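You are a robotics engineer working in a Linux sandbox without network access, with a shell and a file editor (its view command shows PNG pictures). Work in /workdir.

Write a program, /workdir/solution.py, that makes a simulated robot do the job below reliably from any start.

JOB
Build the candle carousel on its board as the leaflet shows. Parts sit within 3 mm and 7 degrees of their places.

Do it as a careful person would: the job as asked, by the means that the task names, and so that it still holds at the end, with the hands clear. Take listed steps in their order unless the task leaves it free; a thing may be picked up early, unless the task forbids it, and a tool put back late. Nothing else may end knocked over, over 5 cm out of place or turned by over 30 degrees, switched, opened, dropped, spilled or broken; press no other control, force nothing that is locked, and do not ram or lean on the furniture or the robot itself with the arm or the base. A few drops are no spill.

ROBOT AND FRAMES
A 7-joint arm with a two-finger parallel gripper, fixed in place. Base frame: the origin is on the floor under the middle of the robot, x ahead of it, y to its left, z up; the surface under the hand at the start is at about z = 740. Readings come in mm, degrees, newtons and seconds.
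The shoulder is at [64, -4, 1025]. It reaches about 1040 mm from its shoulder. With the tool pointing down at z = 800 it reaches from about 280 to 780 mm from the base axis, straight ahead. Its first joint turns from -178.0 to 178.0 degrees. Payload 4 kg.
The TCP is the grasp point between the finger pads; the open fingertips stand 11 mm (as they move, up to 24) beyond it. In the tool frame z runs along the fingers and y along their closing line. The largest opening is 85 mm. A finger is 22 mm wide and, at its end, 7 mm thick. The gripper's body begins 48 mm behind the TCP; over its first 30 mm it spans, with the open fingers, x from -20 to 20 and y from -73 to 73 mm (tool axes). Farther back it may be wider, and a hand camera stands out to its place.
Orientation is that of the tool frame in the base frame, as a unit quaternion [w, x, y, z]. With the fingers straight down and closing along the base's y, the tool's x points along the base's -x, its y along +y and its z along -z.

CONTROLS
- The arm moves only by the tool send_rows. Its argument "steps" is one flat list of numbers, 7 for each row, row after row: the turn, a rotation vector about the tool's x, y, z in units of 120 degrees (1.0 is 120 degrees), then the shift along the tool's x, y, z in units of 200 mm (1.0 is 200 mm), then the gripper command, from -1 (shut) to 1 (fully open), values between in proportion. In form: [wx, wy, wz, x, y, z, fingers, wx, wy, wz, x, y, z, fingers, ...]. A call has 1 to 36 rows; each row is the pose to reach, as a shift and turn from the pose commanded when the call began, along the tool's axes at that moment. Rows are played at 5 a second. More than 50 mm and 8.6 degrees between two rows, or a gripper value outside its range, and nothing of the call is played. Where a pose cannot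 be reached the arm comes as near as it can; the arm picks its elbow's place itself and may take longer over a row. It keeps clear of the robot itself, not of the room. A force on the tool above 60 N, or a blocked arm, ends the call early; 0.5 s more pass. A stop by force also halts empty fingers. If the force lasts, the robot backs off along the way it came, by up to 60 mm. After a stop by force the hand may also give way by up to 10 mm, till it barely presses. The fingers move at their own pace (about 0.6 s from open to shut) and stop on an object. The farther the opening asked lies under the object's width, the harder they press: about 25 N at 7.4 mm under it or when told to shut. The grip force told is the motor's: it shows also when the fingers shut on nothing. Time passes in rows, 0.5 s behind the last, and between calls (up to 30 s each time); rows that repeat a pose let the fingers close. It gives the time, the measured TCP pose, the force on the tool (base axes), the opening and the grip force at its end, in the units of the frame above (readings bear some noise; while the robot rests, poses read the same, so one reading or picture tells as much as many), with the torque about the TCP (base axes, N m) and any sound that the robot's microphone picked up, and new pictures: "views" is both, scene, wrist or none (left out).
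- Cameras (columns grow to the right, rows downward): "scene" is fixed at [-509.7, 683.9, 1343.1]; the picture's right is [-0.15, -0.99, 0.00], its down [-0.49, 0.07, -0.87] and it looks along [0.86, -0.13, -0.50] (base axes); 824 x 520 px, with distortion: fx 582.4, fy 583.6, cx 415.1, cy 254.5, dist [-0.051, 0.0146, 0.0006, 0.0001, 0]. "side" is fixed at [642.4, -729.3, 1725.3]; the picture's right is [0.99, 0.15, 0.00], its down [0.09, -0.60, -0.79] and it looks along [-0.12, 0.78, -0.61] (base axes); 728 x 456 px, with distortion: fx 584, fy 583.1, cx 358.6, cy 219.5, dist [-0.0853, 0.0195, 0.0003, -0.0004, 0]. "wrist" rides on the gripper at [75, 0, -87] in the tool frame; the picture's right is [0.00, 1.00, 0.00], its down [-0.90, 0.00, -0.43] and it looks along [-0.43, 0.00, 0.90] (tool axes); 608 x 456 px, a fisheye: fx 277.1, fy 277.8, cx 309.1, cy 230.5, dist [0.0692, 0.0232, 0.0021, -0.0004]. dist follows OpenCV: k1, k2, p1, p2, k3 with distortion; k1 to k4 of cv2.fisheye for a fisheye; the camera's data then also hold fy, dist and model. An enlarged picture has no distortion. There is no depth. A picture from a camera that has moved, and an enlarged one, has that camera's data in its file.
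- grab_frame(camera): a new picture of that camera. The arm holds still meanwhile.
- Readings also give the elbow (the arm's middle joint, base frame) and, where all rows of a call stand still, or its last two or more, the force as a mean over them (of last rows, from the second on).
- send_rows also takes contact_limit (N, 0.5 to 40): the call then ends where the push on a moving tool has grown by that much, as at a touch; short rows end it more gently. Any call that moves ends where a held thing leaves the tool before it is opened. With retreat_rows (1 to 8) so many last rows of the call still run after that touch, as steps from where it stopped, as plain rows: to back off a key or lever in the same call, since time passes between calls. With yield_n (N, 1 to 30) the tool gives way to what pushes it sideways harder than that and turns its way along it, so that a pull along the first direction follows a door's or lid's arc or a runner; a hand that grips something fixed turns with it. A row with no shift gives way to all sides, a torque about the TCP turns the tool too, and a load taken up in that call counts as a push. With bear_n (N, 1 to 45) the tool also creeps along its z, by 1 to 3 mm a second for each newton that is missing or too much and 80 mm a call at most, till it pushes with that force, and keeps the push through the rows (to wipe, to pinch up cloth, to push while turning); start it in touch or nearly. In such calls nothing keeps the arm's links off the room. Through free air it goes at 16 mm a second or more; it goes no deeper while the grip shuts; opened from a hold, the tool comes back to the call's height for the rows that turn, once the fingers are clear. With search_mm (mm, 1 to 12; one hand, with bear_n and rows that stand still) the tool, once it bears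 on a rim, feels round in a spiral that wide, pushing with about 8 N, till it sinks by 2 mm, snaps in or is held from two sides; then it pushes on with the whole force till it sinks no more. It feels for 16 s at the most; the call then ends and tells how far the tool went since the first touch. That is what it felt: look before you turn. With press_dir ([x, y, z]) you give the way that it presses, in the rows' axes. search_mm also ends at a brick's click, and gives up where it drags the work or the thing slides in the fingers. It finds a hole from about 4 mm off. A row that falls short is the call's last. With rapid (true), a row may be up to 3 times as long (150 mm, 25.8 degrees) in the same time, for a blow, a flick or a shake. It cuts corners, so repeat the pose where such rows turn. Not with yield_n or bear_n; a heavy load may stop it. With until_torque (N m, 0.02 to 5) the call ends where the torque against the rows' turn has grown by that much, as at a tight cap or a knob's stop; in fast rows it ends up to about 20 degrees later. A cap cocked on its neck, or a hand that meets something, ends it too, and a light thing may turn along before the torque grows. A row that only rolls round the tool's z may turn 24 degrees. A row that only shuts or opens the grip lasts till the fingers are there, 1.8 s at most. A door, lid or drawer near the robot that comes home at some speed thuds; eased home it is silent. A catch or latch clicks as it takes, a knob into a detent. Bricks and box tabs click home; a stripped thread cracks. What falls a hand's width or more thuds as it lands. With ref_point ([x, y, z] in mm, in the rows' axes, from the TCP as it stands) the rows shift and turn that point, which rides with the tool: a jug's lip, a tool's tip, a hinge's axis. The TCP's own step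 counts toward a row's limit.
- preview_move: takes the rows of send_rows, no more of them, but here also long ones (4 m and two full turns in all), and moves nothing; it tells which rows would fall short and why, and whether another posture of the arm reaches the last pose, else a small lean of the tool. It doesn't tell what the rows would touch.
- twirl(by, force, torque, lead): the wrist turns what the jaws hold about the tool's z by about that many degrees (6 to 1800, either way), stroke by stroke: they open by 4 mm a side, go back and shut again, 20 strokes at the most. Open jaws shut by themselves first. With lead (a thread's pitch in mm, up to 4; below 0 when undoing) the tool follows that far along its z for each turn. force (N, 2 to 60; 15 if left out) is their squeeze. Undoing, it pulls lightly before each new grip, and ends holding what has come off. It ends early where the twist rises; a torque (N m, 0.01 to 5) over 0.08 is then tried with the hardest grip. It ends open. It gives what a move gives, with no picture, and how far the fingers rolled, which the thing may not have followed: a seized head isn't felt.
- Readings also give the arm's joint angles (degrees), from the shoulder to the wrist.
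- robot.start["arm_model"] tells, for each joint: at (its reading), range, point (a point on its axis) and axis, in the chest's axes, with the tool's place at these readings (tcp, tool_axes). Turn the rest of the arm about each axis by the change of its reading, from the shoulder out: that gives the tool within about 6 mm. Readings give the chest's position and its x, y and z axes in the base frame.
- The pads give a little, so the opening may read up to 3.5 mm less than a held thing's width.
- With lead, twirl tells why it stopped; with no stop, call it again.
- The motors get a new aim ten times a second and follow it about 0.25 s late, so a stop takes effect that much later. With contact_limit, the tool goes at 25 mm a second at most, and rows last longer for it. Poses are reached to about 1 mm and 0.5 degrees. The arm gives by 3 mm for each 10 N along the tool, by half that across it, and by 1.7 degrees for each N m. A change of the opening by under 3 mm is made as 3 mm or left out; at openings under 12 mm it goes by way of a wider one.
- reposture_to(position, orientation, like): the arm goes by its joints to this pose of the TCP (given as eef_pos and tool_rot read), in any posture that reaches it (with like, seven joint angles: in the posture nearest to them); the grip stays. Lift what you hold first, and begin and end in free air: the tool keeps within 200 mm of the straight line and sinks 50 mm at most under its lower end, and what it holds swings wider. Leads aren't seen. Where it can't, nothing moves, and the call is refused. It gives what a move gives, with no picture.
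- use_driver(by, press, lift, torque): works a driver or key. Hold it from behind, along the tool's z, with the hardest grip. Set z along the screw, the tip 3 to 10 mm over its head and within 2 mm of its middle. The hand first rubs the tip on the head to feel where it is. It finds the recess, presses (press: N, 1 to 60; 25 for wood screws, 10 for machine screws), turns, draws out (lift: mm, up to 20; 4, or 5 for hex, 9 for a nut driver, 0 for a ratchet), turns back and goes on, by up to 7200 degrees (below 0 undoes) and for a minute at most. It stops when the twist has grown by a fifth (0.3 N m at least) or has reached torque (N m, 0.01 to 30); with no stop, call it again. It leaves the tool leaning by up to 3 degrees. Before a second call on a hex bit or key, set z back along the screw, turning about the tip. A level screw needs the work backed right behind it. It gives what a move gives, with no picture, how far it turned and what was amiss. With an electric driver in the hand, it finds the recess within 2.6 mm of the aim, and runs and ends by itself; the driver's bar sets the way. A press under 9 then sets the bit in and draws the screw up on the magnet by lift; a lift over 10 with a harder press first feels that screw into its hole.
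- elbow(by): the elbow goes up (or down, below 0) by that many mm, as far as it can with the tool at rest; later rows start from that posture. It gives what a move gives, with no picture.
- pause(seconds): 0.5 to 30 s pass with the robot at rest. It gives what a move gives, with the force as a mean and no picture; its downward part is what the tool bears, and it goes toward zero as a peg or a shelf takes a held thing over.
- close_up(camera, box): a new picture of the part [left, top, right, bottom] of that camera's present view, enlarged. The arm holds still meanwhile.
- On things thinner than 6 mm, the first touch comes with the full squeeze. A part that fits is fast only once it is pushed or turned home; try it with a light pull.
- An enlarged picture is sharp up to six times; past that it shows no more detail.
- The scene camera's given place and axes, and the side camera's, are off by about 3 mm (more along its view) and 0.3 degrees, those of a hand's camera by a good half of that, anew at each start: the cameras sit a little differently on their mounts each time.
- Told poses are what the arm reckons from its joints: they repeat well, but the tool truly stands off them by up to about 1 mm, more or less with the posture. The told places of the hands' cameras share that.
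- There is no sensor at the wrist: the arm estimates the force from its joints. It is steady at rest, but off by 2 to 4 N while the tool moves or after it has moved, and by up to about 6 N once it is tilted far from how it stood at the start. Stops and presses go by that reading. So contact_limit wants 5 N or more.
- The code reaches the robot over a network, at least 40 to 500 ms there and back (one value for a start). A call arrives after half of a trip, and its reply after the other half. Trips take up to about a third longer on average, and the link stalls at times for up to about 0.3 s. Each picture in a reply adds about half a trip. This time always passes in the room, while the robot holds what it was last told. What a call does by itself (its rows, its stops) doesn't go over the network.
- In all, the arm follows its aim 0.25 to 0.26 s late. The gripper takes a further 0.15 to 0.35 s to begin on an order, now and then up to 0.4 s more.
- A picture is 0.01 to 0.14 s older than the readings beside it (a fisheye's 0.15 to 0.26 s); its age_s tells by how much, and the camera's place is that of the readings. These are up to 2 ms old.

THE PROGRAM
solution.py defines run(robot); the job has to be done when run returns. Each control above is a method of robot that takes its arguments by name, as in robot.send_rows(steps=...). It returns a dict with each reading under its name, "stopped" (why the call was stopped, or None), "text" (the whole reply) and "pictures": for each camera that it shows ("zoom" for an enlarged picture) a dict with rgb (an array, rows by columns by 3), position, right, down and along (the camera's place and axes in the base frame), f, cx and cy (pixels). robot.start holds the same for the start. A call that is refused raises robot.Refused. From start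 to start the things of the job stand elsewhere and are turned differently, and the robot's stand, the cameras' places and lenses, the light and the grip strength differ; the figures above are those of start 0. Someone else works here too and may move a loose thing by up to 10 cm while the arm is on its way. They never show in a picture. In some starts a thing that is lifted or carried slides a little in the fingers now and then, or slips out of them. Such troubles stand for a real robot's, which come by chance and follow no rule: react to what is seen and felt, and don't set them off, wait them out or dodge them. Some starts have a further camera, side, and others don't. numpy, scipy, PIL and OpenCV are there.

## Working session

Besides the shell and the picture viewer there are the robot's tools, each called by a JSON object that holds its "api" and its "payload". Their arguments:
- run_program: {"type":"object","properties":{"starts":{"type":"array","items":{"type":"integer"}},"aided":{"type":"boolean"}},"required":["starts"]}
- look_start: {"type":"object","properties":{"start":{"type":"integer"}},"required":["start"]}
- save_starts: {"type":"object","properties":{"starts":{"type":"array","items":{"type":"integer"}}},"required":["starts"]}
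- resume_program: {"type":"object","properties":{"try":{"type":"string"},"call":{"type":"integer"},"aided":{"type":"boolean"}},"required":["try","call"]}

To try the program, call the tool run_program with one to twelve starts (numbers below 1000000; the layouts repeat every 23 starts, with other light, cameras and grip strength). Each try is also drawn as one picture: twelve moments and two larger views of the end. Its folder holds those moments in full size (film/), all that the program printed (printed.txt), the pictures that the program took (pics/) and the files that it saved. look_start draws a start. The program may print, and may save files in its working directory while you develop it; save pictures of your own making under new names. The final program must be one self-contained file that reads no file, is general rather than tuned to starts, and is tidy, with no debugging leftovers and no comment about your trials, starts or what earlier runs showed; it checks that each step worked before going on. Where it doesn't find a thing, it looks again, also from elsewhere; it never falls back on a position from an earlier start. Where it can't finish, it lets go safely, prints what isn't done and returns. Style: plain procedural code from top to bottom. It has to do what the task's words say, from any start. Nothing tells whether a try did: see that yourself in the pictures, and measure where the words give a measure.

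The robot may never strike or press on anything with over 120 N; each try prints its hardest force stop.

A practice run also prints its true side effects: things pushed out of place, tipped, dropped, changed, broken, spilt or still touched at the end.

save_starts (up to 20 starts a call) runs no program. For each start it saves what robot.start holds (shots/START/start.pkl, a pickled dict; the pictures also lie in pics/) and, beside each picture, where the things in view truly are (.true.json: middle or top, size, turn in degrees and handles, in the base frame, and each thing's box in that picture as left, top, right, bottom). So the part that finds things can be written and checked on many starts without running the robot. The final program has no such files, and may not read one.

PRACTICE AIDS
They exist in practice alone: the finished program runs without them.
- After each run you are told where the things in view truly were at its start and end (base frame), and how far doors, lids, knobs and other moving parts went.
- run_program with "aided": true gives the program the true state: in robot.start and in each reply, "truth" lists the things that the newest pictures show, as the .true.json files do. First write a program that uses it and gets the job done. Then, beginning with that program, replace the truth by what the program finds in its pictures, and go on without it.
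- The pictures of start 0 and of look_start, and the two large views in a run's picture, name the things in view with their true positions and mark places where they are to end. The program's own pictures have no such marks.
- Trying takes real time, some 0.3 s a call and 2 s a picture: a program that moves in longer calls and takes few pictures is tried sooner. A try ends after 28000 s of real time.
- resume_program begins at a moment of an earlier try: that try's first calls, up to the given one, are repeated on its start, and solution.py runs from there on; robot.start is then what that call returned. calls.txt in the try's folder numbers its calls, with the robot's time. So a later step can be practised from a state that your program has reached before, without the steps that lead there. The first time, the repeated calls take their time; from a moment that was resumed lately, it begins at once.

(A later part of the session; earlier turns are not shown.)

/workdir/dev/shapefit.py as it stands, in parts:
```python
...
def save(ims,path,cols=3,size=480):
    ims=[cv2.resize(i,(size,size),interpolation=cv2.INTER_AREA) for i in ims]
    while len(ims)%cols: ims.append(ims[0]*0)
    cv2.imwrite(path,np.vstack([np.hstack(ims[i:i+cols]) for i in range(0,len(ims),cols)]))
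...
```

{"api": "run_program", "payload": {"starts": [1,6,9,10,12,13,14,15,16,17,18,19]}}

```text
start 1: the program ran to its end; ended at 1313 s after 543 calls; force stops 0; side effects: none; picture: runs/013_start1/film.png
truly, at the start (base frame, mm): carousel tealight middle [75.0, 448.0, 761.0], turned 62.0 degrees; carousel tealight middle [153.0, 505.0, 761.0], turned 92.0 degrees; carousel tealight middle [177.0, 291.0, 757.0], turned 8.0 degrees; carousel tealight middle [281.0, 238.0, 761.0], turned 120.0 degrees; carousel post middle [587.0, 290.0, 832.0], turned -45.0 degrees; carousel post middle [633.0, 244.0, 832.0], turned -45.0 degrees; carousel turntable middle [473.0, 32.0, 775.0], turned -118.0 degrees; little tree middle [686.0, 370.0, 752.0], turned 125.0 degrees; little tree middle [640.0, 147.0, 789.0], turned 55.0 degrees; little tree middle [625.0, 88.0, 789.0], turned -149.0 degrees; carousel beam middle [463.0, 145.0, 757.0], turned 45.0 degrees; carousel spindle middle [745.0, 325.0, 752.0], turned 129.0 degrees; carousel hub middle [252.0, 419.0, 778.0], turned -35.0 degrees; carousel vane middle [193.0, 639.0, 768.0], turned 45.0 degrees; carousel vane middle [225.0, 606.0, 768.0], turned 45.0 degrees; carousel vane middle [258.0, 573.0, 768.0], turned 45.0 degrees
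truly, at the end (base frame, mm): carousel tealight middle [385.0, 259.0, 773.0], turned 58.0 degrees; carousel tealight middle [315.0, 328.0, 773.0], turned 13.0 degrees; carousel tealight middle [385.0, 400.0, 773.0], turned -64.0 degrees; carousel tealight middle [457.0, 329.0, 773.0], turned 167.0 degrees; carousel post middle [432.0, 282.0, 828.0], turned -49.0 degrees; carousel post middle [339.0, 376.0, 828.0], turned -25.0 degrees; carousel turntable middle [385.0, 329.0, 782.0], turned -44.0 degrees; little tree middle [415.0, 322.0, 813.0], turned -114.0 degrees; little tree middle [377.0, 359.0, 813.0], turned 116.0 degrees; little tree middle [364.0, 307.0, 813.0], turned -112.0 degrees; carousel beam middle [385.0, 329.0, 890.0], turned 135.0 degrees; carousel spindle middle [385.0, 329.0, 875.0], turned 30.0 degrees; carousel hub middle [386.0, 328.0, 962.0], turned -45.0 degrees; carousel vane middle [367.0, 262.0, 952.0], turned -105.0 degrees; carousel vane middle [404.0, 395.0, 952.0], turned 75.0 degrees; carousel vane middle [319.0, 311.0, 952.0], turned -165.0 degrees
The carousel is built.

start 6: the program ran to its end; ended at 1105 s after 535 calls; force stops 0; side effects: none; picture: runs/013_start6/film.png
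truly, at the start (base frame, mm): carousel tealight middle [57.0, 571.0, 761.0], turned 4.0 degrees; carousel tealight middle [-28.0, 490.0, 755.0], turned -172.0 degrees; carousel tealight middle [159.0, 335.0, 761.0], turned 64.0 degrees; carousel tealight middle [235.0, 276.0, 761.0], turned 43.0 degrees; carousel post middle [551.0, 325.0, 832.0], turned -45.0 degrees; carousel post middle [597.0, 280.0, 832.0], turned -45.0 degrees; carousel turntable middle [462.0, 31.0, 775.0], turned -102.0 degrees; little tree middle [575.0, 388.0, 777.0], turned -72.0 degrees; little tree middle [630.0, 0.0, 751.0], turned -131.0 degrees; little tree middle [657.0, 152.0, 789.0], turned 15.0 degrees; carousel beam middle [428.0, 180.0, 757.0], turned 45.0 degrees; carousel spindle middle [499.0, 286.0, 769.0], turned -171.0 degrees; carousel hub middle [197.0, 477.0, 778.0], turned 67.0 degrees; carousel vane middle [157.0, 674.0, 768.0], turned 45.0 degrees; carousel vane middle [190.0, 641.0, 768.0], turned 45.0 degrees; carousel vane middle [86.0, 485.0, 763.0], turned -127.0 degrees
truly, at the end (base frame, mm): carousel tealight middle [280.0, 364.0, 773.0], turned -83.0 degrees; carousel tealight middle [350.0, 293.0, 773.0], turned 116.0 degrees; carousel tealight middle [350.0, 435.0, 773.0], turned 86.0 degrees; carousel tealight middle [420.0, 364.0, 773.0], turned 33.0 degrees; carousel post middle [397.0, 318.0, 828.0], turned -29.0 degrees; carousel post middle [303.0, 411.0, 828.0], turned -11.0 degrees; carousel turntable middle [350.0, 364.0, 782.0], turned -45.0 degrees; little tree middle [342.0, 394.0, 813.0], turned -31.0 degrees; little tree middle [380.0, 356.0, 813.0], turned 40.0 degrees; little tree middle [328.0, 343.0, 813.0], turned 42.0 degrees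; carousel beam middle [350.0, 365.0, 890.0], turned 135.0 degrees; carousel spindle middle [350.0, 365.0, 875.0], turned 79.0 degrees; carousel hub middle [350.0, 366.0, 962.0], turned 75.0 degrees; carousel vane middle [332.0, 299.0, 952.0], turned -105.0 degrees; carousel vane middle [368.0, 432.0, 951.0], turned 75.0 degrees; carousel vane middle [283.0, 348.0, 952.0], turned -165.0 degrees
At 586 s: the spindle has slipped out of the fingers.
The carousel is built.

start 9: the program ran to its end; ended at 1050 s after 472 calls; force stops 0; side effects: none; picture: runs/013_start9/film.png
truly, at the start (base frame, mm): carousel tealight middle [52.0, 555.0, 756.0], turned -15.0 degrees; carousel tealight middle [125.0, 530.0, 761.0], turned -156.0 degrees; carousel tealight middle [190.0, 487.0, 761.0], turned 164.0 degrees; carousel tealight middle [258.0, 393.0, 761.0], turned -58.0 degrees; carousel post middle [622.0, 396.0, 832.0], turned -45.0 degrees; carousel post middle [668.0, 350.0, 832.0], turned -45.0 degrees; carousel turntable middle [609.0, 91.0, 775.0], turned 119.0 degrees; little tree middle [525.0, 140.0, 789.0], turned 47.0 degrees; little tree middle [595.0, 251.0, 789.0], turned -92.0 degrees; little tree middle [739.0, 379.0, 777.0], turned -89.0 degrees; carousel beam middle [450.0, 252.0, 757.0], turned 24.0 degrees; carousel spindle middle [705.0, 221.0, 764.0], turned -51.0 degrees; carousel hub middle [272.0, 538.0, 778.0], turned -78.0 degrees; carousel vane middle [228.0, 745.0, 768.0], turned 45.0 degrees; carousel vane middle [261.0, 712.0, 768.0], turned 45.0 degrees; carousel vane middle [293.0, 680.0, 768.0], turned 45.0 degrees
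truly, at the end (base frame, mm): carousel tealight middle [421.0, 365.0, 773.0], turned -117.0 degrees; carousel tealight middle [350.0, 436.0, 773.0], turned 121.0 degrees; carousel tealight middle [422.0, 506.0, 773.0], turned 148.0 degrees; carousel tealight middle [492.0, 435.0, 773.0], turned -37.0 degrees; carousel post middle [467.0, 388.0, 828.0], turned 46.0 degrees; carousel post middle [374.0, 482.0, 828.0], turned -80.0 degrees; carousel turntable middle [421.0, 435.0, 782.0], turned -166.0 degrees; little tree middle [413.0, 465.0, 813.0], turned 119.0 degrees; little tree middle [451.0, 427.0, 813.0], turned -125.0 degrees; little tree middle [399.0, 414.0, 813.0], turned -109.0 degrees; carousel beam middle [422.0, 435.0, 890.0], turned 135.0 degrees; carousel spindle middle [422.0, 435.0, 875.0], turned 118.0 degrees; carousel hub middle [422.0, 435.0, 962.0], turned -105.0 degrees; carousel vane middle [405.0, 368.0, 951.0], turned -105.0 degrees; carousel vane middle [440.0, 501.0, 952.0], turned 75.0 degrees; carousel vane middle [356.0, 416.0, 952.0], turned -165.0 degrees
The carousel is built.

start 10: the program ran to its end; ended at 914 s after 474 calls; force stops 0; side effects: none; picture: runs/013_start10/film.png
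truly, at the start (base frame, mm): carousel tealight middle [149.0, 384.0, 755.0], turned -141.0 degrees; carousel tealight middle [202.0, 559.0, 761.0], turned 100.0 degrees; carousel tealight middle [242.0, 335.0, 761.0], turned -87.0 degrees; carousel tealight middle [313.0, 267.0, 761.0], turned 9.0 degrees; carousel post middle [658.0, 290.0, 832.0], turned -45.0 degrees; carousel post middle [704.0, 244.0, 832.0], turned -45.0 degrees; carousel turntable middle [695.0, 44.0, 776.0], turned -146.0 degrees; little tree middle [721.0, 327.0, 777.0], turned -30.0 degrees; little tree middle [585.0, 36.0, 789.0], turned -26.0 degrees; little tree middle [608.0, 279.0, 789.0], turned -60.0 degrees; carousel beam middle [525.0, 120.0, 757.0], turned -172.0 degrees; carousel spindle middle [796.0, 196.0, 757.0], turned 174.0 degrees; carousel hub middle [293.0, 449.0, 778.0], turned -45.0 degrees; carousel vane middle [118.0, 460.0, 754.0], turned -137.0 degrees; carousel vane middle [296.0, 606.0, 768.0], turned 45.0 degrees; carousel vane middle [329.0, 573.0, 768.0], turned 45.0 degrees
truly, at the end (base frame, mm): carousel tealight middle [385.0, 328.0, 773.0], turned 144.0 degrees; carousel tealight middle [457.0, 258.0, 773.0], turned 24.0 degrees; carousel tealight middle [456.0, 400.0, 773.0], turned -61.0 degrees; carousel tealight middle [527.0, 329.0, 773.0], turned -30.0 degrees; carousel post middle [503.0, 282.0, 828.0], turned -43.0 degrees; carousel post middle [410.0, 376.0, 828.0], turned 94.0 degrees; carousel turntable middle [456.0, 329.0, 782.0], turned -45.0 degrees; little tree middle [448.0, 359.0, 813.0], turned 45.0 degrees; little tree middle [434.0, 307.0, 813.0], turned 18.0 degrees; little tree middle [486.0, 321.0, 813.0], turned -110.0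 degrees; carousel beam middle [457.0, 329.0, 890.0], turned 135.0 degrees; carousel spindle middle [457.0, 329.0, 875.0], turned -127.0 degrees; carousel hub middle [457.0, 329.0, 962.0], turned -45.0 degrees; carousel vane middle [439.0, 263.0, 952.0], turned -105.0 degrees; carousel vane middle [476.0, 396.0, 952.0], turned 75.0 degrees; carousel vane middle [391.0, 312.0, 952.0], turned -165.0 degrees
The carousel is built.

start 12: the program ran to its end; ended at 1002 s after 473 calls; force stops 0; side effects: none; picture: runs/013_start12/film.png
truly, at the start (base frame, mm): carousel tealight middle [150.0, 472.0, 761.0], turned -69.0 degrees; carousel tealight middle [203.0, 504.0, 761.0], turned 39.0 degrees; carousel tealight middle [187.0, 340.0, 761.0], turned -41.0 degrees; carousel tealight middle [220.0, 248.0, 757.0], turned -44.0 degrees; carousel post middle [622.0, 255.0, 832.0], turned -45.0 degrees; carousel post middle [668.0, 209.0, 832.0], turned -45.0 degrees; carousel turntable middle [624.0, -4.0, 776.0], turned 85.0 degrees; little tree middle [800.0, 170.0, 777.0], turned 72.0 degrees; little tree middle [737.0, 133.0, 789.0], turned -148.0 degrees; little tree middle [677.0, 311.0, 777.0], turned -175.0 degrees; carousel beam middle [461.0, 54.0, 757.0], turned -84.0 degrees; carousel spindle middle [726.0, 282.0, 752.0], turned 21.0 degrees; carousel hub middle [243.0, 440.0, 778.0], turned 24.0 degrees; carousel vane middle [276.0, 654.0, 753.0], turned 65.0 degrees; carousel vane middle [78.0, 390.0, 750.0], turned -46.0 degrees; carousel vane middle [293.0, 538.0, 768.0], turned 45.0 degrees
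truly, at the end (base frame, mm): carousel tealight middle [420.0, 222.0, 773.0], turned -56.0 degrees; carousel tealight middle [349.0, 294.0, 773.0], turned -22.0 degrees; carousel tealight middle [421.0, 365.0, 773.0], turned -107.0 degrees; carousel tealight middle [491.0, 293.0, 773.0], turned -30.0 degrees; carousel post middle [467.0, 247.0, 828.0], turned -35.0 degrees; carousel post middle [374.0, 340.0, 828.0], turned -19.0 degrees; carousel turntable middle [421.0, 294.0, 782.0], turned 75.0 degrees; little tree middle [399.0, 272.0, 813.0], turned -120.0 degrees; little tree middle [412.0, 324.0, 813.0], turned -87.0 degrees; little tree middle [450.0, 286.0, 813.0], turned 163.0 degrees; carousel beam middle [420.0, 294.0, 890.0], turned 135.0 degrees; carousel spindle middle [420.0, 295.0, 875.0], turned 52.0 degrees; carousel hub middle [420.0, 296.0, 962.0], turned 15.0 degrees; carousel vane middle [402.0, 229.0, 952.0], turned -105.0 degrees; carousel vane middle [438.0, 362.0, 951.0], turned 75.0 degrees; carousel vane middle [354.0, 278.0, 952.0], turned -165.0 degrees
The carousel is built.

start 13: the program ran to its end; ended at 1218 s after 576 calls; force stops 0; side effects: none; picture: runs/013_start13/film.png
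truly, at the start (base frame, mm): carousel tealight middle [97.0, 594.0, 761.0], turned -168.0 degrees; carousel tealight middle [62.0, 467.0, 755.0], turned -98.0 degrees; carousel tealight middle [199.0, 427.0, 761.0], turned -35.0 degrees; carousel tealight middle [111.0, 425.0, 756.0], turned 113.0 degrees; carousel post middle [587.0, 361.0, 832.0], turned -45.0 degrees; carousel post middle [633.0, 315.0, 832.0], turned -45.0 degrees; carousel turntable middle [570.0, 32.0, 763.0], turned 163.0 degrees; little tree middle [663.0, 173.0, 789.0], turned 106.0 degrees; little tree middle [444.0, 96.0, 777.0], turned 12.0 degrees; little tree middle [506.0, 327.0, 789.0], turned 150.0 degrees; carousel beam middle [463.0, 216.0, 757.0], turned 45.0 degrees; carousel spindle middle [696.0, 319.0, 759.0], turned -153.0 degrees; carousel hub middle [223.0, 520.0, 778.0], turned -45.0 degrees; carousel vane middle [193.0, 709.0, 768.0], turned 45.0 degrees; carousel vane middle [225.0, 677.0, 768.0], turned 45.0 degrees; carousel vane middle [258.0, 644.0, 768.0], turned 45.0 degrees
truly, at the end (base frame, mm): carousel tealight middle [385.0, 329.0, 773.0], turned -169.0 degrees; carousel tealight middle [314.0, 399.0, 773.0], turned -132.0 degrees; carousel tealight middle [456.0, 400.0, 773.0], turned -100.0 degrees; carousel tealight middle [385.0, 471.0, 773.0], turned -26.0 degrees; carousel post middle [432.0, 353.0, 828.0], turned -34.0 degrees; carousel post middle [338.0, 447.0, 828.0], turned -103.0 degrees; carousel turntable middle [385.0, 400.0, 782.0], turned -164.0 degrees; little tree middle [364.0, 378.0, 813.0], turned 143.0 degrees; little tree middle [376.0, 430.0, 813.0], turned 92.0 degrees; little tree middle [415.0, 392.0, 813.0], turned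 108.0 degrees; carousel beam middle [385.0, 401.0, 890.0], turned 135.0 degrees; carousel spindle middle [385.0, 401.0, 875.0], turned -144.0 degrees; carousel hub middle [386.0, 401.0, 962.0], turned -45.0 degrees; carousel vane middle [368.0, 335.0, 952.0], turned -105.0 degrees; carousel vane middle [404.0, 468.0, 951.0], turned 75.0 degrees; carousel vane middle [319.0, 383.0, 952.0], turned -165.0 degrees
At 147 s: the tealight has slipped out of the fingers.
At 787 s: the vane has slipped out of the fingers.
The carousel is built.

start 14: the program ran to its end; ended at 1148 s after 525 calls; force stops 0; side effects: none; picture: runs/013_start14/film.png
truly, at the start (base frame, mm): carousel tealight middle [327.0, 365.0, 756.0], turned 63.0 degrees; carousel tealight middle [344.0, 429.0, 761.0], turned -67.0 degrees; carousel tealight middle [380.0, 274.0, 761.0], turned -87.0 degrees; carousel tealight middle [357.0, 194.0, 761.0], turned 95.0 degrees; carousel post middle [620.0, -110.0, 832.0], turned -90.0 degrees; carousel post middle [620.0, -175.0, 832.0], turned -90.0 degrees; carousel turntable middle [371.0, -244.0, 776.0], turned -145.0 degrees; little tree middle [555.0, -86.0, 789.0], turned 57.0 degrees; little tree middle [510.0, -304.0, 789.0], turned -174.0 degrees; little tree middle [737.0, -258.0, 751.0], turned 86.0 degrees; carousel beam middle [430.0, -125.0, 757.0], turned 0.0 degrees; carousel spindle middle [570.0, -250.0, 764.0], turned 1.0 degrees; carousel hub middle [479.0, 213.0, 778.0], turned -30.0 degrees; carousel vane middle [588.0, 415.0, 768.0], turned 0.0 degrees; carousel vane middle [588.0, 369.0, 768.0], turned 0.0 degrees; carousel vane middle [466.0, 384.0, 763.0], turned -62.0 degrees
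truly, at the end (base frame, mm): carousel tealight middle [455.0, 110.0, 773.0], turned -31.0 degrees; carousel tealight middle [454.0, 10.0, 773.0], turned -78.0 degrees; carousel tealight middle [555.0, 110.0, 773.0], turned -83.0 degrees; carousel tealight middle [555.0, 10.0, 773.0], turned 111.0 degrees; carousel post middle [505.0, -6.0, 828.0], turned -82.0 degrees; carousel post middle [505.0, 126.0, 828.0], turned -56.0 degrees; carousel turntable middle [505.0, 60.0, 782.0], turned -92.0 degrees; little tree middle [521.0, 86.0, 813.0], turned 87.0 degrees; little tree middle [474.0, 61.0, 813.0], turned -128.0 degrees; little tree middle [520.0, 33.0, 813.0], turned -169.0 degrees; carousel beam middle [505.0, 60.0, 890.0], turned 90.0 degrees; carousel spindle middle [505.0, 60.0, 875.0], turned 137.0 degrees; carousel hub middle [504.0, 60.0, 962.0], turned -90.0 degrees; carousel vane middle [445.0, 25.0, 951.0], turned -150.0 degrees; carousel vane middle [445.0, 94.0, 952.0], turned 150.0 degrees; carousel vane middle [564.0, 94.0, 952.0], turned 30.0 degrees
The carousel is built.

start 15: the program ran to its end; ended at 1006 s after 509 calls; force stops 0; side effects: none; picture: runs/013_start15/film.png
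truly, at the start (base frame, mm): carousel tealight middle [72.0, 528.0, 761.0], turned -105.0 degrees; carousel tealight middle [221.0, 310.0, 755.0], turned 31.0 degrees; carousel tealight middle [160.0, 377.0, 756.0], turned 111.0 degrees; carousel tealight middle [215.0, 422.0, 761.0], turned -45.0 degrees; carousel post middle [587.0, 361.0, 832.0], turned -45.0 degrees; carousel post middle [633.0, 315.0, 832.0], turned -45.0 degrees; carousel turntable middle [585.0, 88.0, 776.0], turned 155.0 degrees; little tree middle [507.0, 161.0, 789.0], turned -55.0 degrees; little tree middle [807.0, 306.0, 751.0], turned 123.0 degrees; little tree middle [629.0, 242.0, 789.0], turned 129.0 degrees; carousel beam middle [452.0, 203.0, 757.0], turned 36.0 degrees; carousel spindle middle [669.0, 372.0, 757.0], turned -103.0 degrees; carousel hub middle [223.0, 520.0, 778.0], turned -45.0 degrees; carousel vane middle [193.0, 709.0, 768.0], turned 45.0 degrees; carousel vane middle [225.0, 677.0, 768.0], turned 45.0 degrees; carousel vane middle [124.0, 621.0, 757.0], turned 115.0 degrees
truly, at the end (base frame, mm): carousel tealight middle [385.0, 329.0, 773.0], turned 165.0 degrees; carousel tealight middle [385.0, 471.0, 773.0], turned -59.0 degrees; carousel tealight middle [314.0, 400.0, 773.0], turned 33.0 degrees; carousel tealight middle [456.0, 400.0, 773.0], turned -111.0 degrees; carousel post middle [432.0, 353.0, 828.0], turned -34.0 degrees; carousel post middle [339.0, 447.0, 828.0], turned -16.0 degrees; carousel turntable middle [386.0, 400.0, 782.0], turned -165.0 degrees; little tree middle [378.0, 430.0, 813.0], turned 23.0 degrees; little tree middle [415.0, 391.0, 813.0], turned -105.0 degrees; little tree middle [364.0, 378.0, 813.0], turned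 143.0 degrees; carousel beam middle [386.0, 400.0, 890.0], turned 135.0 degrees; carousel spindle middle [385.0, 400.0, 875.0], turned -64.0 degrees; carousel hub middle [385.0, 401.0, 962.0], turned -46.0 degrees; carousel vane middle [366.0, 335.0, 952.0], turned -106.0 degrees; carousel vane middle [318.0, 384.0, 952.0], turned -166.0 degrees; carousel vane middle [404.0, 468.0, 951.0], turned 74.0 degrees
The carousel is built.

start 16: the program ran to its end; ended at 1342 s after 530 calls; force stops 0; side effects: none; picture: runs/013_start16/film.png
truly, at the start (base frame, mm): carousel tealight middle [315.0, 288.0, 761.0], turned 10.0 degrees; carousel tealight middle [295.0, 374.0, 761.0], turned -18.0 degrees; carousel tealight middle [314.0, 47.0, 761.0], turned -169.0 degrees; carousel tealight middle [291.0, 170.0, 761.0], turned -16.0 degrees; carousel post middle [570.0, -160.0, 832.0], turned -90.0 degrees; carousel post middle [570.0, -225.0, 832.0], turned -90.0 degrees; carousel turntable middle [315.0, -357.0, 775.0], turned -163.0 degrees; little tree middle [699.0, -162.0, 752.0], turned -84.0 degrees; little tree middle [315.0, -257.0, 789.0], turned 61.0 degrees; little tree middle [616.0, -137.0, 789.0], turned 44.0 degrees; carousel beam middle [380.0, -175.0, 757.0], turned 0.0 degrees; carousel spindle middle [449.0, -350.0, 757.0], turned 23.0 degrees; carousel hub middle [425.0, 210.0, 778.0], turned -90.0 degrees; carousel vane middle [538.0, 365.0, 768.0], turned 0.0 degrees; carousel vane middle [538.0, 319.0, 768.0], turned 0.0 degrees; carousel vane middle [415.0, 381.0, 753.0], turned 90.0 degrees
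truly, at the end (base frame, mm): carousel tealight middle [404.0, 61.0, 773.0], turned 14.0 degrees; carousel tealight middle [405.0, -40.0, 773.0], turned -33.0 degrees; carousel tealight middle [504.0, -40.0, 773.0], turned 171.0 degrees; carousel tealight middle [504.0, 61.0, 773.0], turned -65.0 degrees; carousel post middle [454.0, -55.0, 828.0], turned -81.0 degrees; carousel post middle [455.0, 77.0, 828.0], turned -50.0 degrees; carousel turntable middle [455.0, 11.0, 782.0], turned -91.0 degrees; little tree middle [470.0, -17.0, 813.0], turned -62.0 degrees; little tree middle [424.0, 11.0, 813.0], turned 114.0 degrees; little tree middle [471.0, 37.0, 813.0], turned 108.0 degrees; carousel beam middle [455.0, 11.0, 890.0], turned 90.0 degrees; carousel spindle middle [455.0, 11.0, 875.0], turned 49.0 degrees; carousel hub middle [454.0, 11.0, 962.0], turned -91.0 degrees; carousel vane middle [514.0, 44.0, 952.0], turned 29.0 degrees; carousel vane middle [395.0, 46.0, 951.0], turned 149.0 degrees; carousel vane middle [394.0, -23.0, 951.0], turned -151.0 degrees
At 754 s: no clear way for the hand.
The carousel is built.

start 17: the program ran to its end; ended at 1115 s after 560 calls; force stops 0; side effects: none; picture: runs/013_start17/film.png
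truly, at the start (base frame, mm): carousel tealight middle [28.0, 588.0, 761.0], turned 1.0 degrees; carousel tealight middle [132.0, 578.0, 761.0], turned 162.0 degrees; carousel tealight middle [196.0, 548.0, 761.0], turned -100.0 degrees; carousel tealight middle [162.0, 407.0, 761.0], turned -51.0 degrees; carousel post middle [552.0, 396.0, 832.0], turned -45.0 degrees; carousel post middle [598.0, 350.0, 832.0], turned -45.0 degrees; carousel turntable middle [562.0, 205.0, 776.0], turned 151.0 degrees; little tree middle [457.0, 103.0, 789.0], turned 5.0 degrees; little tree middle [721.0, 407.0, 752.0], turned -55.0 degrees; little tree middle [383.0, 201.0, 789.0], turned 35.0 degrees; carousel beam middle [365.0, 256.0, 757.0], turned 37.0 degrees; carousel spindle middle [471.0, 244.0, 769.0], turned -38.0 degrees; carousel hub middle [226.0, 305.0, 774.0], turned -37.0 degrees; carousel vane middle [158.0, 744.0, 768.0], turned 45.0 degrees; carousel vane middle [190.0, 712.0, 768.0], turned 45.0 degrees; carousel vane middle [223.0, 679.0, 768.0], turned 45.0 degrees
truly, at the end (base frame, mm): carousel tealight middle [349.0, 364.0, 773.0], turned -42.0 degrees; carousel tealight middle [279.0, 435.0, 773.0], turned 144.0 degrees; carousel tealight middle [350.0, 506.0, 773.0], turned -81.0 degrees; carousel tealight middle [420.0, 435.0, 773.0], turned -33.0 degrees; carousel post middle [396.0, 388.0, 828.0], turned -46.0 degrees; carousel post middle [302.0, 482.0, 828.0], turned -17.0 degrees; carousel turntable middle [349.0, 435.0, 782.0], turned -164.0 degrees; little tree middle [328.0, 413.0, 813.0], turned 52.0 degrees; little tree middle [379.0, 427.0, 813.0], turned -1.0 degrees; little tree middle [341.0, 465.0, 813.0], turned 91.0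 degrees; carousel beam middle [349.0, 436.0, 890.0], turned 135.0 degrees; carousel spindle middle [349.0, 436.0, 875.0], turned -138.0 degrees; carousel hub middle [349.0, 437.0, 962.0], turned -106.0 degrees; carousel vane middle [330.0, 371.0, 952.0], turned -106.0 degrees; carousel vane middle [368.0, 503.0, 951.0], turned 74.0 degrees; carousel vane middle [282.0, 420.0, 952.0], turned -166.0 degrees
At 171 s: the tealight has slipped out of the fingers.
At 283 s: the turntable is not seen where it was.
At 290 s: the turntable is not where it was seen.
The carousel is built.

start 18: the program ran to its end; ended at 1094 s after 526 calls; force stops 0; side effects: none; picture: runs/013_start18/film.png
truly, at the start (base frame, mm): carousel tealight middle [6.0, 599.0, 761.0], turned 15.0 degrees; carousel tealight middle [73.0, 494.0, 761.0], turned -22.0 degrees; carousel tealight middle [80.0, 405.0, 761.0], turned 127.0 degrees; carousel tealight middle [185.0, 344.0, 761.0], turned 129.0 degrees; carousel post middle [516.0, 361.0, 832.0], turned -45.0 degrees; carousel post middle [562.0, 315.0, 832.0], turned -45.0 degrees; carousel turntable middle [531.0, 98.0, 776.0], turned 152.0 degrees; little tree middle [715.0, 330.0, 751.0], turned 112.0 degrees; little tree middle [471.0, 207.0, 789.0], turned 73.0 degrees; little tree middle [484.0, 340.0, 789.0], turned 50.0 degrees; carousel beam middle [358.0, 161.0, 757.0], turned -52.0 degrees; carousel spindle middle [643.0, 367.0, 752.0], turned 69.0 degrees; carousel hub middle [166.0, 460.0, 778.0], turned 59.0 degrees; carousel vane middle [122.0, 709.0, 768.0], turned 45.0 degrees; carousel vane middle [154.0, 677.0, 768.0], turned 45.0 degrees; carousel vane middle [187.0, 644.0, 768.0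], turned 45.0 degrees
truly, at the end (base frame, mm): carousel tealight middle [314.0, 329.0, 773.0], turned 6.0 degrees; carousel tealight middle [244.0, 400.0, 773.0], turned -21.0 degrees; carousel tealight middle [315.0, 471.0, 773.0], turned 136.0 degrees; carousel tealight middle [385.0, 400.0, 773.0], turned 149.0 degrees; carousel post middle [361.0, 353.0, 828.0], turned -30.0 degrees; carousel post middle [268.0, 447.0, 828.0], turned -19.0 degrees; carousel turntable middle [314.0, 400.0, 782.0], turned -166.0 degrees; little tree middle [292.0, 378.0, 813.0], turned 169.0 degrees; little tree middle [307.0, 430.0, 813.0], turned 131.0 degrees; little tree middle [344.0, 392.0, 813.0], turned -100.0 degrees; carousel beam middle [315.0, 400.0, 890.0], turned 135.0 degrees; carousel spindle middle [314.0, 399.0, 875.0], turned 19.0 degrees; carousel hub middle [314.0, 398.0, 962.0], turned 15.0 degrees; carousel vane middle [296.0, 332.0, 951.0], turned -105.0 degrees; carousel vane middle [332.0, 465.0, 952.0], turned 75.0 degrees; carousel vane middle [247.0, 381.0, 951.0], turned -165.0 degrees
At 1087 s: the hand was stopped on its way.
The carousel is built.

start 19: the program ran to its end; ended at 1444 s after 621 calls; force stops 0; side effects: none; picture: runs/013_start19/film.png
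truly, at the start (base frame, mm): carousel tealight middle [127.0, 475.0, 755.0], turned -108.0 degrees; carousel tealight middle [175.0, 516.0, 761.0], turned -31.0 degrees; carousel tealight middle [221.0, 458.0, 761.0], turned 164.0 degrees; carousel tealight middle [277.0, 392.0, 761.0], turned 66.0 degrees; carousel post middle [657.0, 361.0, 832.0], turned -45.0 degrees; carousel post middle [703.0, 315.0, 832.0], turned -45.0 degrees; carousel turntable middle [590.0, 164.0, 776.0], turned 64.0 degrees; little tree middle [816.0, 310.0, 777.0], turned -6.0 degrees; little tree middle [740.0, 192.0, 789.0], turned 85.0 degrees; little tree middle [784.0, 318.0, 757.0], turned 139.0 degrees; carousel beam middle [533.0, 216.0, 757.0], turned 45.0 degrees; carousel spindle middle [614.0, 302.0, 767.0], turned -9.0 degrees; carousel hub middle [293.0, 520.0, 778.0], turned -45.0 degrees; carousel vane middle [263.0, 709.0, 768.0], turned 45.0 degrees; carousel vane middle [332.0, 647.0, 763.0], turned 169.0 degrees; carousel vane middle [168.0, 588.0, 763.0], turned -128.0 degrees
truly, at the end (base frame, mm): carousel tealight middle [456.0, 329.0, 773.0], turned -129.0 degrees; carousel tealight middle [385.0, 400.0, 773.0], turned -111.0 degrees; carousel tealight middle [457.0, 471.0, 773.0], turned 176.0 degrees; carousel tealight middle [527.0, 401.0, 773.0], turned 10.0 degrees; carousel post middle [503.0, 354.0, 828.0], turned 172.0 degrees; carousel post middle [409.0, 447.0, 828.0], turned 145.0 degrees; carousel turntable middle [456.0, 400.0, 782.0], turned 75.0 degrees; little tree middle [486.0, 392.0, 813.0], turned 51.0 degrees; little tree middle [434.0, 378.0, 813.0], turned 109.0 degrees; little tree middle [448.0, 430.0, 813.0], turned 24.0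 degrees; carousel beam middle [456.0, 401.0, 890.0], turned 135.0 degrees; carousel spindle middle [456.0, 401.0, 875.0], turned 115.0 degrees; carousel hub middle [455.0, 401.0, 962.0], turned -46.0 degrees; carousel vane middle [436.0, 335.0, 952.0], turned -106.0 degrees; carousel vane middle [388.0, 385.0, 951.0], turned -166.0 degrees; carousel vane middle [475.0, 468.0, 951.0], turned 74.0 degrees
At 1108 s: the fingers missed the vane.
The carousel is built.
```

```bash
cd /workdir; ls runs/013_start1 runs/013_start1/film; python -c "
from PIL import Image
print(Image.open('runs/013_start1/film.png').size)"; tail -22 runs/013_start18/log.txt | cut -c1-330
```

```text
runs/013_start1:
calls.txt
film
film.png
keep
log.txt
pics
printed.txt
solution.py

runs/013_start1/film:
00_0s.png
01_41s.png
02_113s.png
03_164s.png
04_235s.png
05_328s.png
06_454s.png
07_623s.png
08_860s.png
09_1004s.png
10_1174s.png
11_1313s.png
(1280, 1000)
reading 1076.3 [304.91 368.19 982.1 ] [0.6, 0.9, -1.7] 20.0 0.0 [67.9, 22.1, 17.5, 91.7, -7.8, 67.8, 25.9] None []
   aim error [ 1.2  1.6 -0.3] 0.47 3 {}
reading 1078.5 [ 305.21  368.29 1027.2 ] [0.7, 1.5, -0.8] 20.0 0.0 [67.7, 20.0, 17.3, 86.0, -6.8, 75.4, 24.9] None []
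   aim error [ 1.1  1.5 -0.2] 0.47 8 {}
   turn share 0.8 by -0.14
built hub share 0.82 moved [-0.66 -1.55  0.03] [ 0.28 -0.09 -0.14] yaw -0.56 at [  0.3   -0.55 166.59] tilt 0.47
   kept 150 built
seated vane share 0.86 painted 0.96 off [-0.07  0.71  1.58] tilt 3.41 yaw -0.31
   kept 151 seated
travel [ 304.16  366.8  1027.38] [ 170.03  323.8  1093.58] 1027.38 [106.66  -5.5    0.   116.93  43.63  69.09  58.07]
reading 1084.2 [ 171.91  324.89 1093.9 ] [0.5, 0.7, 2.1] 20.0 0.0 [94.8, -5.4, -9.8, 116.6, 42.7, 67.5, 59.9] None []
   aim error [1.9 1.1 0.3] 0.23 21 {}
travel [ 170.03  323.8  1093.58] [ 142.25  418.05 1085.54] 1085.54 [104.46  24.89   0.    82.    36.89  94.23  13.5 ]
reading 1087.0 [ 169.61  339.29 1097.7 ] [-1.2, -0.2, 1.9] 20.0 0.1 [114.9, -1.6, 9.0, 112.3, 43.0, 72.1, 52.1] None ["out of reach, approached as far as the arm can: row 3 (row 3: the arm would meet the robot's body; short by 7.0 mm and 4.0 degrees)"]
   aim error [ 27.4 -78.8  12.2] 47.65 13 {}
TROUBLE the hand was stopped on its way
travel [ 167.92  338.2  1097.5 ] [ 281.77  345.34 1123.8 ] 1097.5 [56.79  7.28  0.   84.89 -0.45 79.85  3.25]
reading 1092.1 [ 283.41  346.89 1123.5 ] [-2.5, 1.6, -0.5] 20.0 0.1 [90.9, 8.2, 41.0, 85.7, -6.9, 80.1, 10.3] None []
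   aim error [ 1.6  1.6 -0.3] 0.31 21 {}
reading 1093.0 [ 283.41  346.89 1123.5 ] [-2.5, 1.7, -0.5] 20.0 0.0 [90.9, 8.2, 41.0, 85.7, -6.9, 80.1, 10.3] None ['out of reach, approached as far as the arm can: row 1']
reading 1094.1 [ 283.41  346.89 1123.5 ] [-2.5, 1.7, -0.5] 20.0 0.0 [90.9, 8.2, 41.0, 85.7, -6.9, 80.1, 10.3] None []
   aim error [ 1.6  1.6 -0.3] 0.31 2 {}
```

View /workdir/runs/013_start18/film.png

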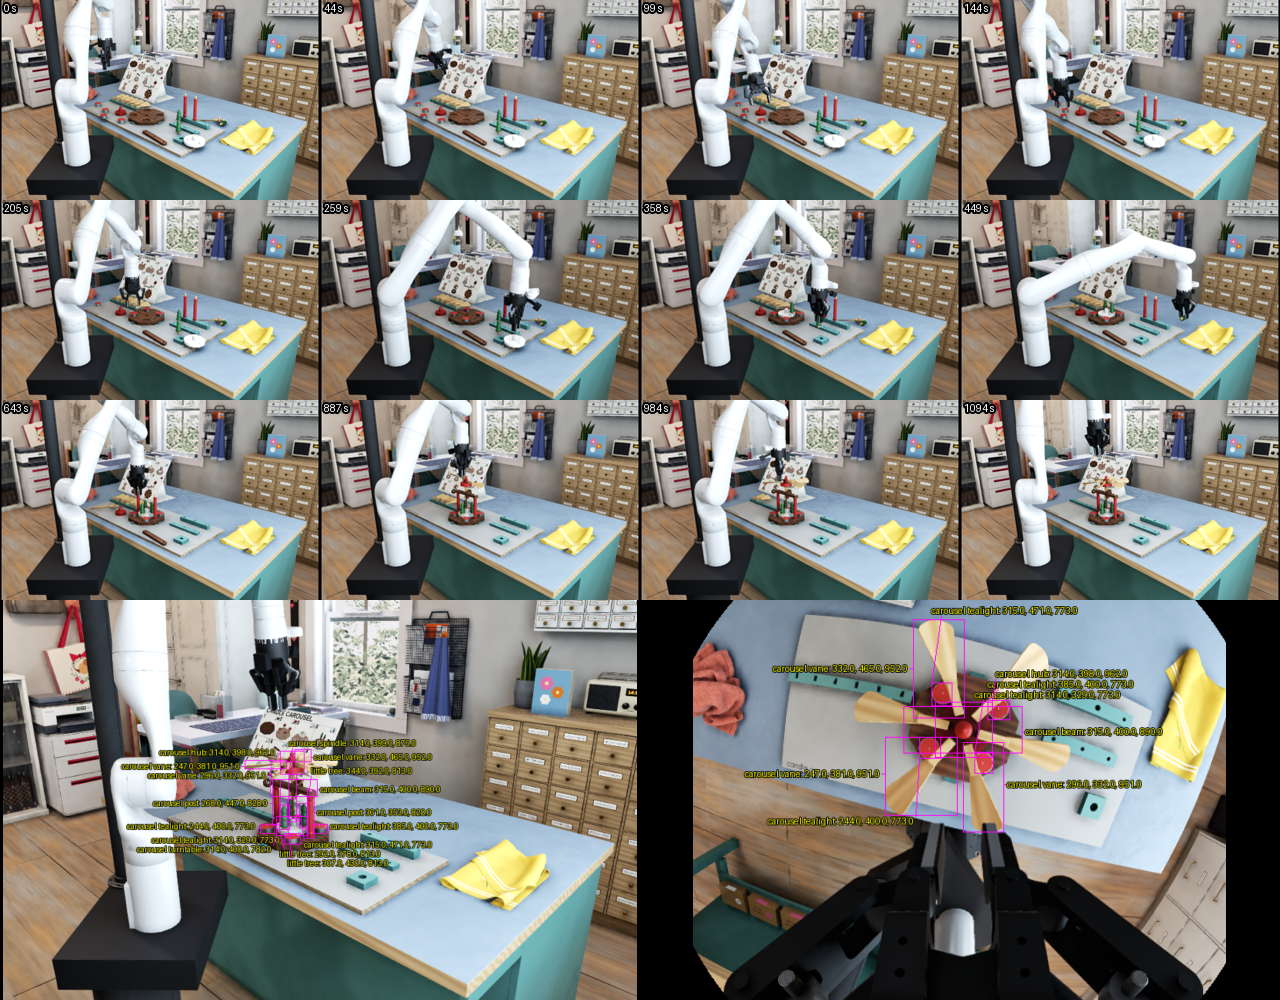

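```bash
cd /workdir && cat > dev/ends.py <<'E'
import sys,glob
from PIL import Image, ImageDraw
fs=sorted(glob.glob(f'/workdir/runs/{sys.argv[1]}_start*/film.png'),key=lambda f:int(f.split('start')[1].split('/')[0]))
W,H=400,300; cols=4; out=Image.new('RGB',(W*cols,H*((len(fs)+cols-1)//cols)))
for k,f in enumerate(fs):
    im=Image.open(f).convert('RGB').crop((693,600,1227,1000)).resize((W,H),Image.LANCZOS); ImageDraw.Draw(im).text((3,3),f.split('/')[-2],fill='white'); out.paste(im,(k%cols*W,k//cols*H))
out.save('/workdir/v/s.png')
E
python dev/ends.py 013; grep -h "out of reach" runs/01[1-3]_start*/log.txt | sed 's/^reading [0-9.]* //' | cut -c1-260 | awk '{print}' | sed 's/out of reach, approached as far as the arm can/OOR/' | head -50; grep -c "out of reach" runs/013_start*/log.txt
```

```text
[620.14 155.44 984.3 ] [1.7, -0.4, 0.1] 85.2 0.0 [27.1, 41.5, 16.5, 58.4, -2.9, 81.9, -94.3] None ['OOR: row 1']
[239.94 417.44 830.5 ] [0.2, -0.8, -0.5] 48.0 0.0 [62.6, 35.4, -5.4, 101.5, 4.2, 43.8, -8.5] None ['OOR: row 1']
[227.04 453.44 842.5 ] [1.6, 0.4, -0.7] 48.0 0.1 [56.4, 44.2, -8.4, 83.6, -8.2, 64.1, 60.0] None ['OOR: row 1']
[348.54 434.54 817.8 ] [1.8, 0.7, 0.1] 37.2 5.7 [70.0, 44.0, 23.2, 88.9, -20.6, 51.4, -39.7] None ['OOR: row 1']
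[568.14 116.64 984.4 ] [0.1, 1.2, -0.1] 47.6 0.1 [34.2, 31.6, 28.4, 78.6, -7.4, 70.3, -67.5] None ['OOR: row 1']
[424.84 230.24 984.7 ] [-0.2, 0.9, -0.6] 47.6 0.0 [53.9, 19.3, 22.3, 96.5, 0.3, 63.3, -73.2] None ['OOR: row 1']
[ 28.04 548.74 847.7 ] [1.1, 0.1, -0.3] 47.6 0.0 [79.8, 46.5, -12.8, 76.6, -2.9, 60.8, -8.2] None ['OOR: row 1']
[499.94 163.04 885.2 ] [0.6, 0.0, -0.5] 47.6 0.3 [37.3, 34.0, 9.7, 94.1, 13.8, 56.6, -36.3] None ['OOR: row 1']
[174.74 444.44 875.6 ] [1.0, -0.2, -0.1] 36.4 0.1 [58.2, 31.8, -13.2, 100.2, -6.8, 47.8, -26.0] None ['OOR: row 1']
[237.84 485.24 806.8 ] [0.2, 0.9, 0.0] 32.4 0.0 [48.8, 67.9, -0.3, 58.2, -36.1, 93.1, 142.7] None ['OOR: row 1']
[458.34 412.04 867.  ] [1.1, 2.4, -0.4] 22.0 23.9 [33.6, 50.7, 17.9, 82.1, -61.2, 74.5, -48.8] None ['OOR: row 1']
[359.94 257.64 875.2 ] [1.8, 0.9, 0.7] 32.4 0.1 [46.1, 24.5, 20.4, 114.1, -29.2, 46.0, -7.3] None ['OOR: row 1']
[396.74 472.34 868.6 ] [-3.7, 0.7, 0.2] 22.8 24.8 [87.9, 62.5, 16.7, 67.8, 42.5, 77.9, -126.4] None ['OOR: row 1']
[661.44 234.94 824.2 ] [-0.6, 1.7, 1.4] 32.4 0.1 [3.6, 48.6, -7.9, 87.8, -45.7, 31.8, 66.4] None ['OOR: row 1']
[380.44 412.84 867.7 ] [-2.8, 1.6, -0.5] 22.8 24.8 [84.5, 38.9, 12.0, 110.0, 66.0, 40.4, 48.8] None ['OOR: row 1']
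[626.24 381.44 941.8 ] [3.4, 1.0, -0.5] 27.6 0.0 [28.9, 57.8, 6.8, 33.6, -20.7, 87.8, -93.5] None ['OOR: row 1']
[497.04 251.54 824.9 ] [0.9, 0.1, -0.2] 34.1 0.0 [21.8, 41.1, -12.9, 91.8, 11.6, 48.1, 5.5] None ['OOR: row 1']
[418.94 434.64 942.4 ] [-0.2, -1.1, 0.1] 24.1 25.1 [41.3, 40.3, -17.1, 69.1, 11.2, 71.9, 76.8] None ['OOR: row 1']
[715.34 387.84 817.1 ] [-0.1, 0.4, -0.3] 18.5 0.2 [35.2, 64.8, 14.7, 42.1, -14.9, 59.2, -92.7] None ['OOR: row 1']
[196.24 460.04 931.4 ] [-0.5, 0.7, -1.6] 18.5 0.0 [74.7, 28.8, -7.4, 91.6, 15.7, 60.0, 51.4] None ['OOR: row 1']
[270.84 401.94 823.  ] [1.5, 0.5, 0.6] 18.5 0.0 [25.1, 43.7, -17.8, 108.1, -41.4, 41.9, 130.1] None ['OOR: row 1']
[ 442.34  413.14 1022.1 ] [0.3, -0.2, 0.1] 10.0 25.1 [51.5, 36.4, 10.1, 59.7, -6.7, 84.3, -87.6] None ['OOR: row 1']
[ 403.04  452.44 1021.2 ] [0.3, -1.4, 0.3] 10.4 24.9 [48.6, 38.6, -13.2, 56.9, 11.9, 86.1, 74.9] None ['OOR: row 1']
[409.44 607.14 864.2 ] [2.2, 1.4, 0.4] 20.0 0.1 [44.6, 71.0, -26.5, 25.6, 0.4, 86.8, 106.1] None ['OOR: row 1']
[ 385.54  429.44 1023.3 ] [0.4, 0.5, 0.3] 10.0 24.0 [48.4, 33.6, -9.0, 64.7, 5.9, 82.4, 134.9] None ['OOR: row 1']
[215.44 605.44 827.3 ] [0.5, 0.0, -0.6] 23.1 0.1 [69.7, 60.8, 13.1, 52.0, -33.4, 80.0, -81.8] None ['OOR: row 1']
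[290.74 525.84 833.3 ] [-0.6, 1.6, 0.9] 20.0 0.0 [99.5, 44.0, 22.8, 107.5, 66.5, 22.3, -105.9] None ['OOR: row 1']
[291.14 525.24 832.9 ] [-1.5, 2.1, -0.3] 20.0 0.1 [93.5, 43.0, 13.8, 107.2, 73.4, 27.6, -110.5] None ['OOR: row 1']
[585.4   51.01 984.2 ] [0.3, 1.0, -0.3] 85.1 0.0 [13.8, 32.4, 6.7, 74.2, 4.5, 73.5, -89.5] None ['OOR: row 1']
[157.8  295.71 825.5 ] [0.1, -0.5, -0.5] 48.1 0.0 [70.3, 28.0, -19.8, 125.4, 36.5, 40.8, -47.5] None ['OOR: row 1']
[117.7  452.41 842.7 ] [-0.7, 0.6, 0.5] 40.0 0.1 [86.7, 34.6, -11.0, 104.6, 33.8, 46.1, -39.5] None ['OOR: row 1']
[150.8  506.11 830.6 ] [0.0, 0.6, 0.0] 48.1 0.1 [67.9, 42.4, -19.2, 89.5, 16.3, 50.5, -8.7] None ['OOR: row 1']
[124.7  411.11 843.9 ] [-0.3, 0.5, -0.7] 48.1 0.0 [68.9, 35.3, -1.7, 101.5, -16.8, 53.9, 59.8] None ['OOR: row 1']
[313.7  329.51 816.8 ] [-1.2, -0.2, -1.0] 37.3 5.6 [63.8, 33.2, 16.7, 111.0, -15.2, 37.7, -37.3] None ['OOR: row 1']
[ 47.8  270.91 876.5 ] [-0.6, 2.2, 0.7] 47.5 0.1 [92.4, 34.8, -42.9, 121.8, 45.9, 73.5, -104.2] None ['OOR: row 1']
[100.3  311.01 826.4 ] [-0.3, 1.3, -1.1] 47.5 0.1 [93.9, 32.4, -3.8, 115.9, 21.3, 50.7, -112.7] None ['OOR: row 1']
[159.7  298.11 824.9 ] [-1.3, 0.2, 0.4] 47.5 0.0 [76.1, 28.1, -8.5, 122.2, 23.6, 41.0, -31.3] None ['OOR: row 1']
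[149.3  488.91 807.3 ] [-1.2, 0.3, 0.3] 22.9 30.7 [66.0, 43.6, -13.7, 91.9, 1.8, 47.4, 103.2] None ['OOR: row 1']
[421.6  309.21 866.4 ] [0.6, 0.7, -0.2] 22.3 30.6 [4.4, 45.3, -14.5, 97.1, -40.7, 59.1, -47.7] None ['OOR: row 1']
[376.4  359.71 877.1 ] [0.5, 1.1, 0.9] 22.9 31.0 [37.8, 34.3, -15.2, 93.9, 9.2, 53.1, 19.0] None ['OOR: row 1']
[602.5  287.91 854.5 ] [-0.7, 1.3, -0.2] 25.2 0.1 [55.6, 59.4, 17.1, 63.7, 31.0, 70.4, -114.7] None ['OOR: row 1']
[114.   489.31 806.  ] [-0.7, 1.1, 2.2] 15.7 30.7 [99.3, 53.8, -15.3, 92.1, 58.7, 71.2, 31.0] None ['OOR: row 1']
[342.2  358.91 919.6 ] [-1.2, 0.0, -0.2] 17.6 30.8 [14.6, 28.2, -11.3, 118.8, -63.7, 45.1, -47.4] None ['OOR: row 1']
[384.3  330.61 941.1 ] [-1.3, 1.1, 0.1] 23.9 30.9 [45.3, 26.4, 0.2, 92.3, -0.4, 61.2, 89.9] None ['OOR: row 1']
[726.   355.11 809.1 ] [-0.2, 0.2, 0.9] 15.1 0.0 [42.3, 66.7, 10.3, 45.1, 21.9, 57.8, -0.1] None ['OOR: row 1']
[221.4  489.41 823.  ] [0.7, -0.5, 0.1] 18.7 0.1 [48.5, 57.7, -10.7, 69.9, -23.2, 77.0, 133.9] None ['OOR: row 1']
[ 356.    299.81 1020.5 ] [-0.7, 1.4, -0.5] 18.0 30.9 [65.1, 17.6, 27.4, 91.8, -8.7, 72.7, 9.1] None ['OOR: row 1']
[229.   549.41 844.8 ] [-1.1, -0.2, 0.6] 19.6 0.0 [83.9, 48.6, 21.3, 72.2, -16.6, 64.2, -16.6] None ['OOR: row 1']
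[ 404.8   308.41 1020.8 ] [-1.4, 0.7, 0.4] 10.1 30.6 [63.7, 23.5, 34.5, 85.0, -15.0, 75.1, -72.5] None ['OOR: row 1']
[295.6  584.71 833.7 ] [1.7, 0.9, -1.0] 20.0 0.0 [45.1, 58.6, -8.0, 67.1, -39.2, 64.4, 131.9] None ['OOR: row 1']
runs/013_start1/log.txt:24
runs/013_start10/log.txt:19
runs/013_start12/log.txt:17
runs/013_start13/log.txt:25
runs/013_start14/log.txt:26
runs/013_start15/log.txt:18
runs/013_start16/log.txt:28
runs/013_start17/log.txt:21
runs/013_start18/log.txt:21
runs/013_start19/log.txt:23
runs/013_start6/log.txt:30
runs/013_start9/log.txt:18
```

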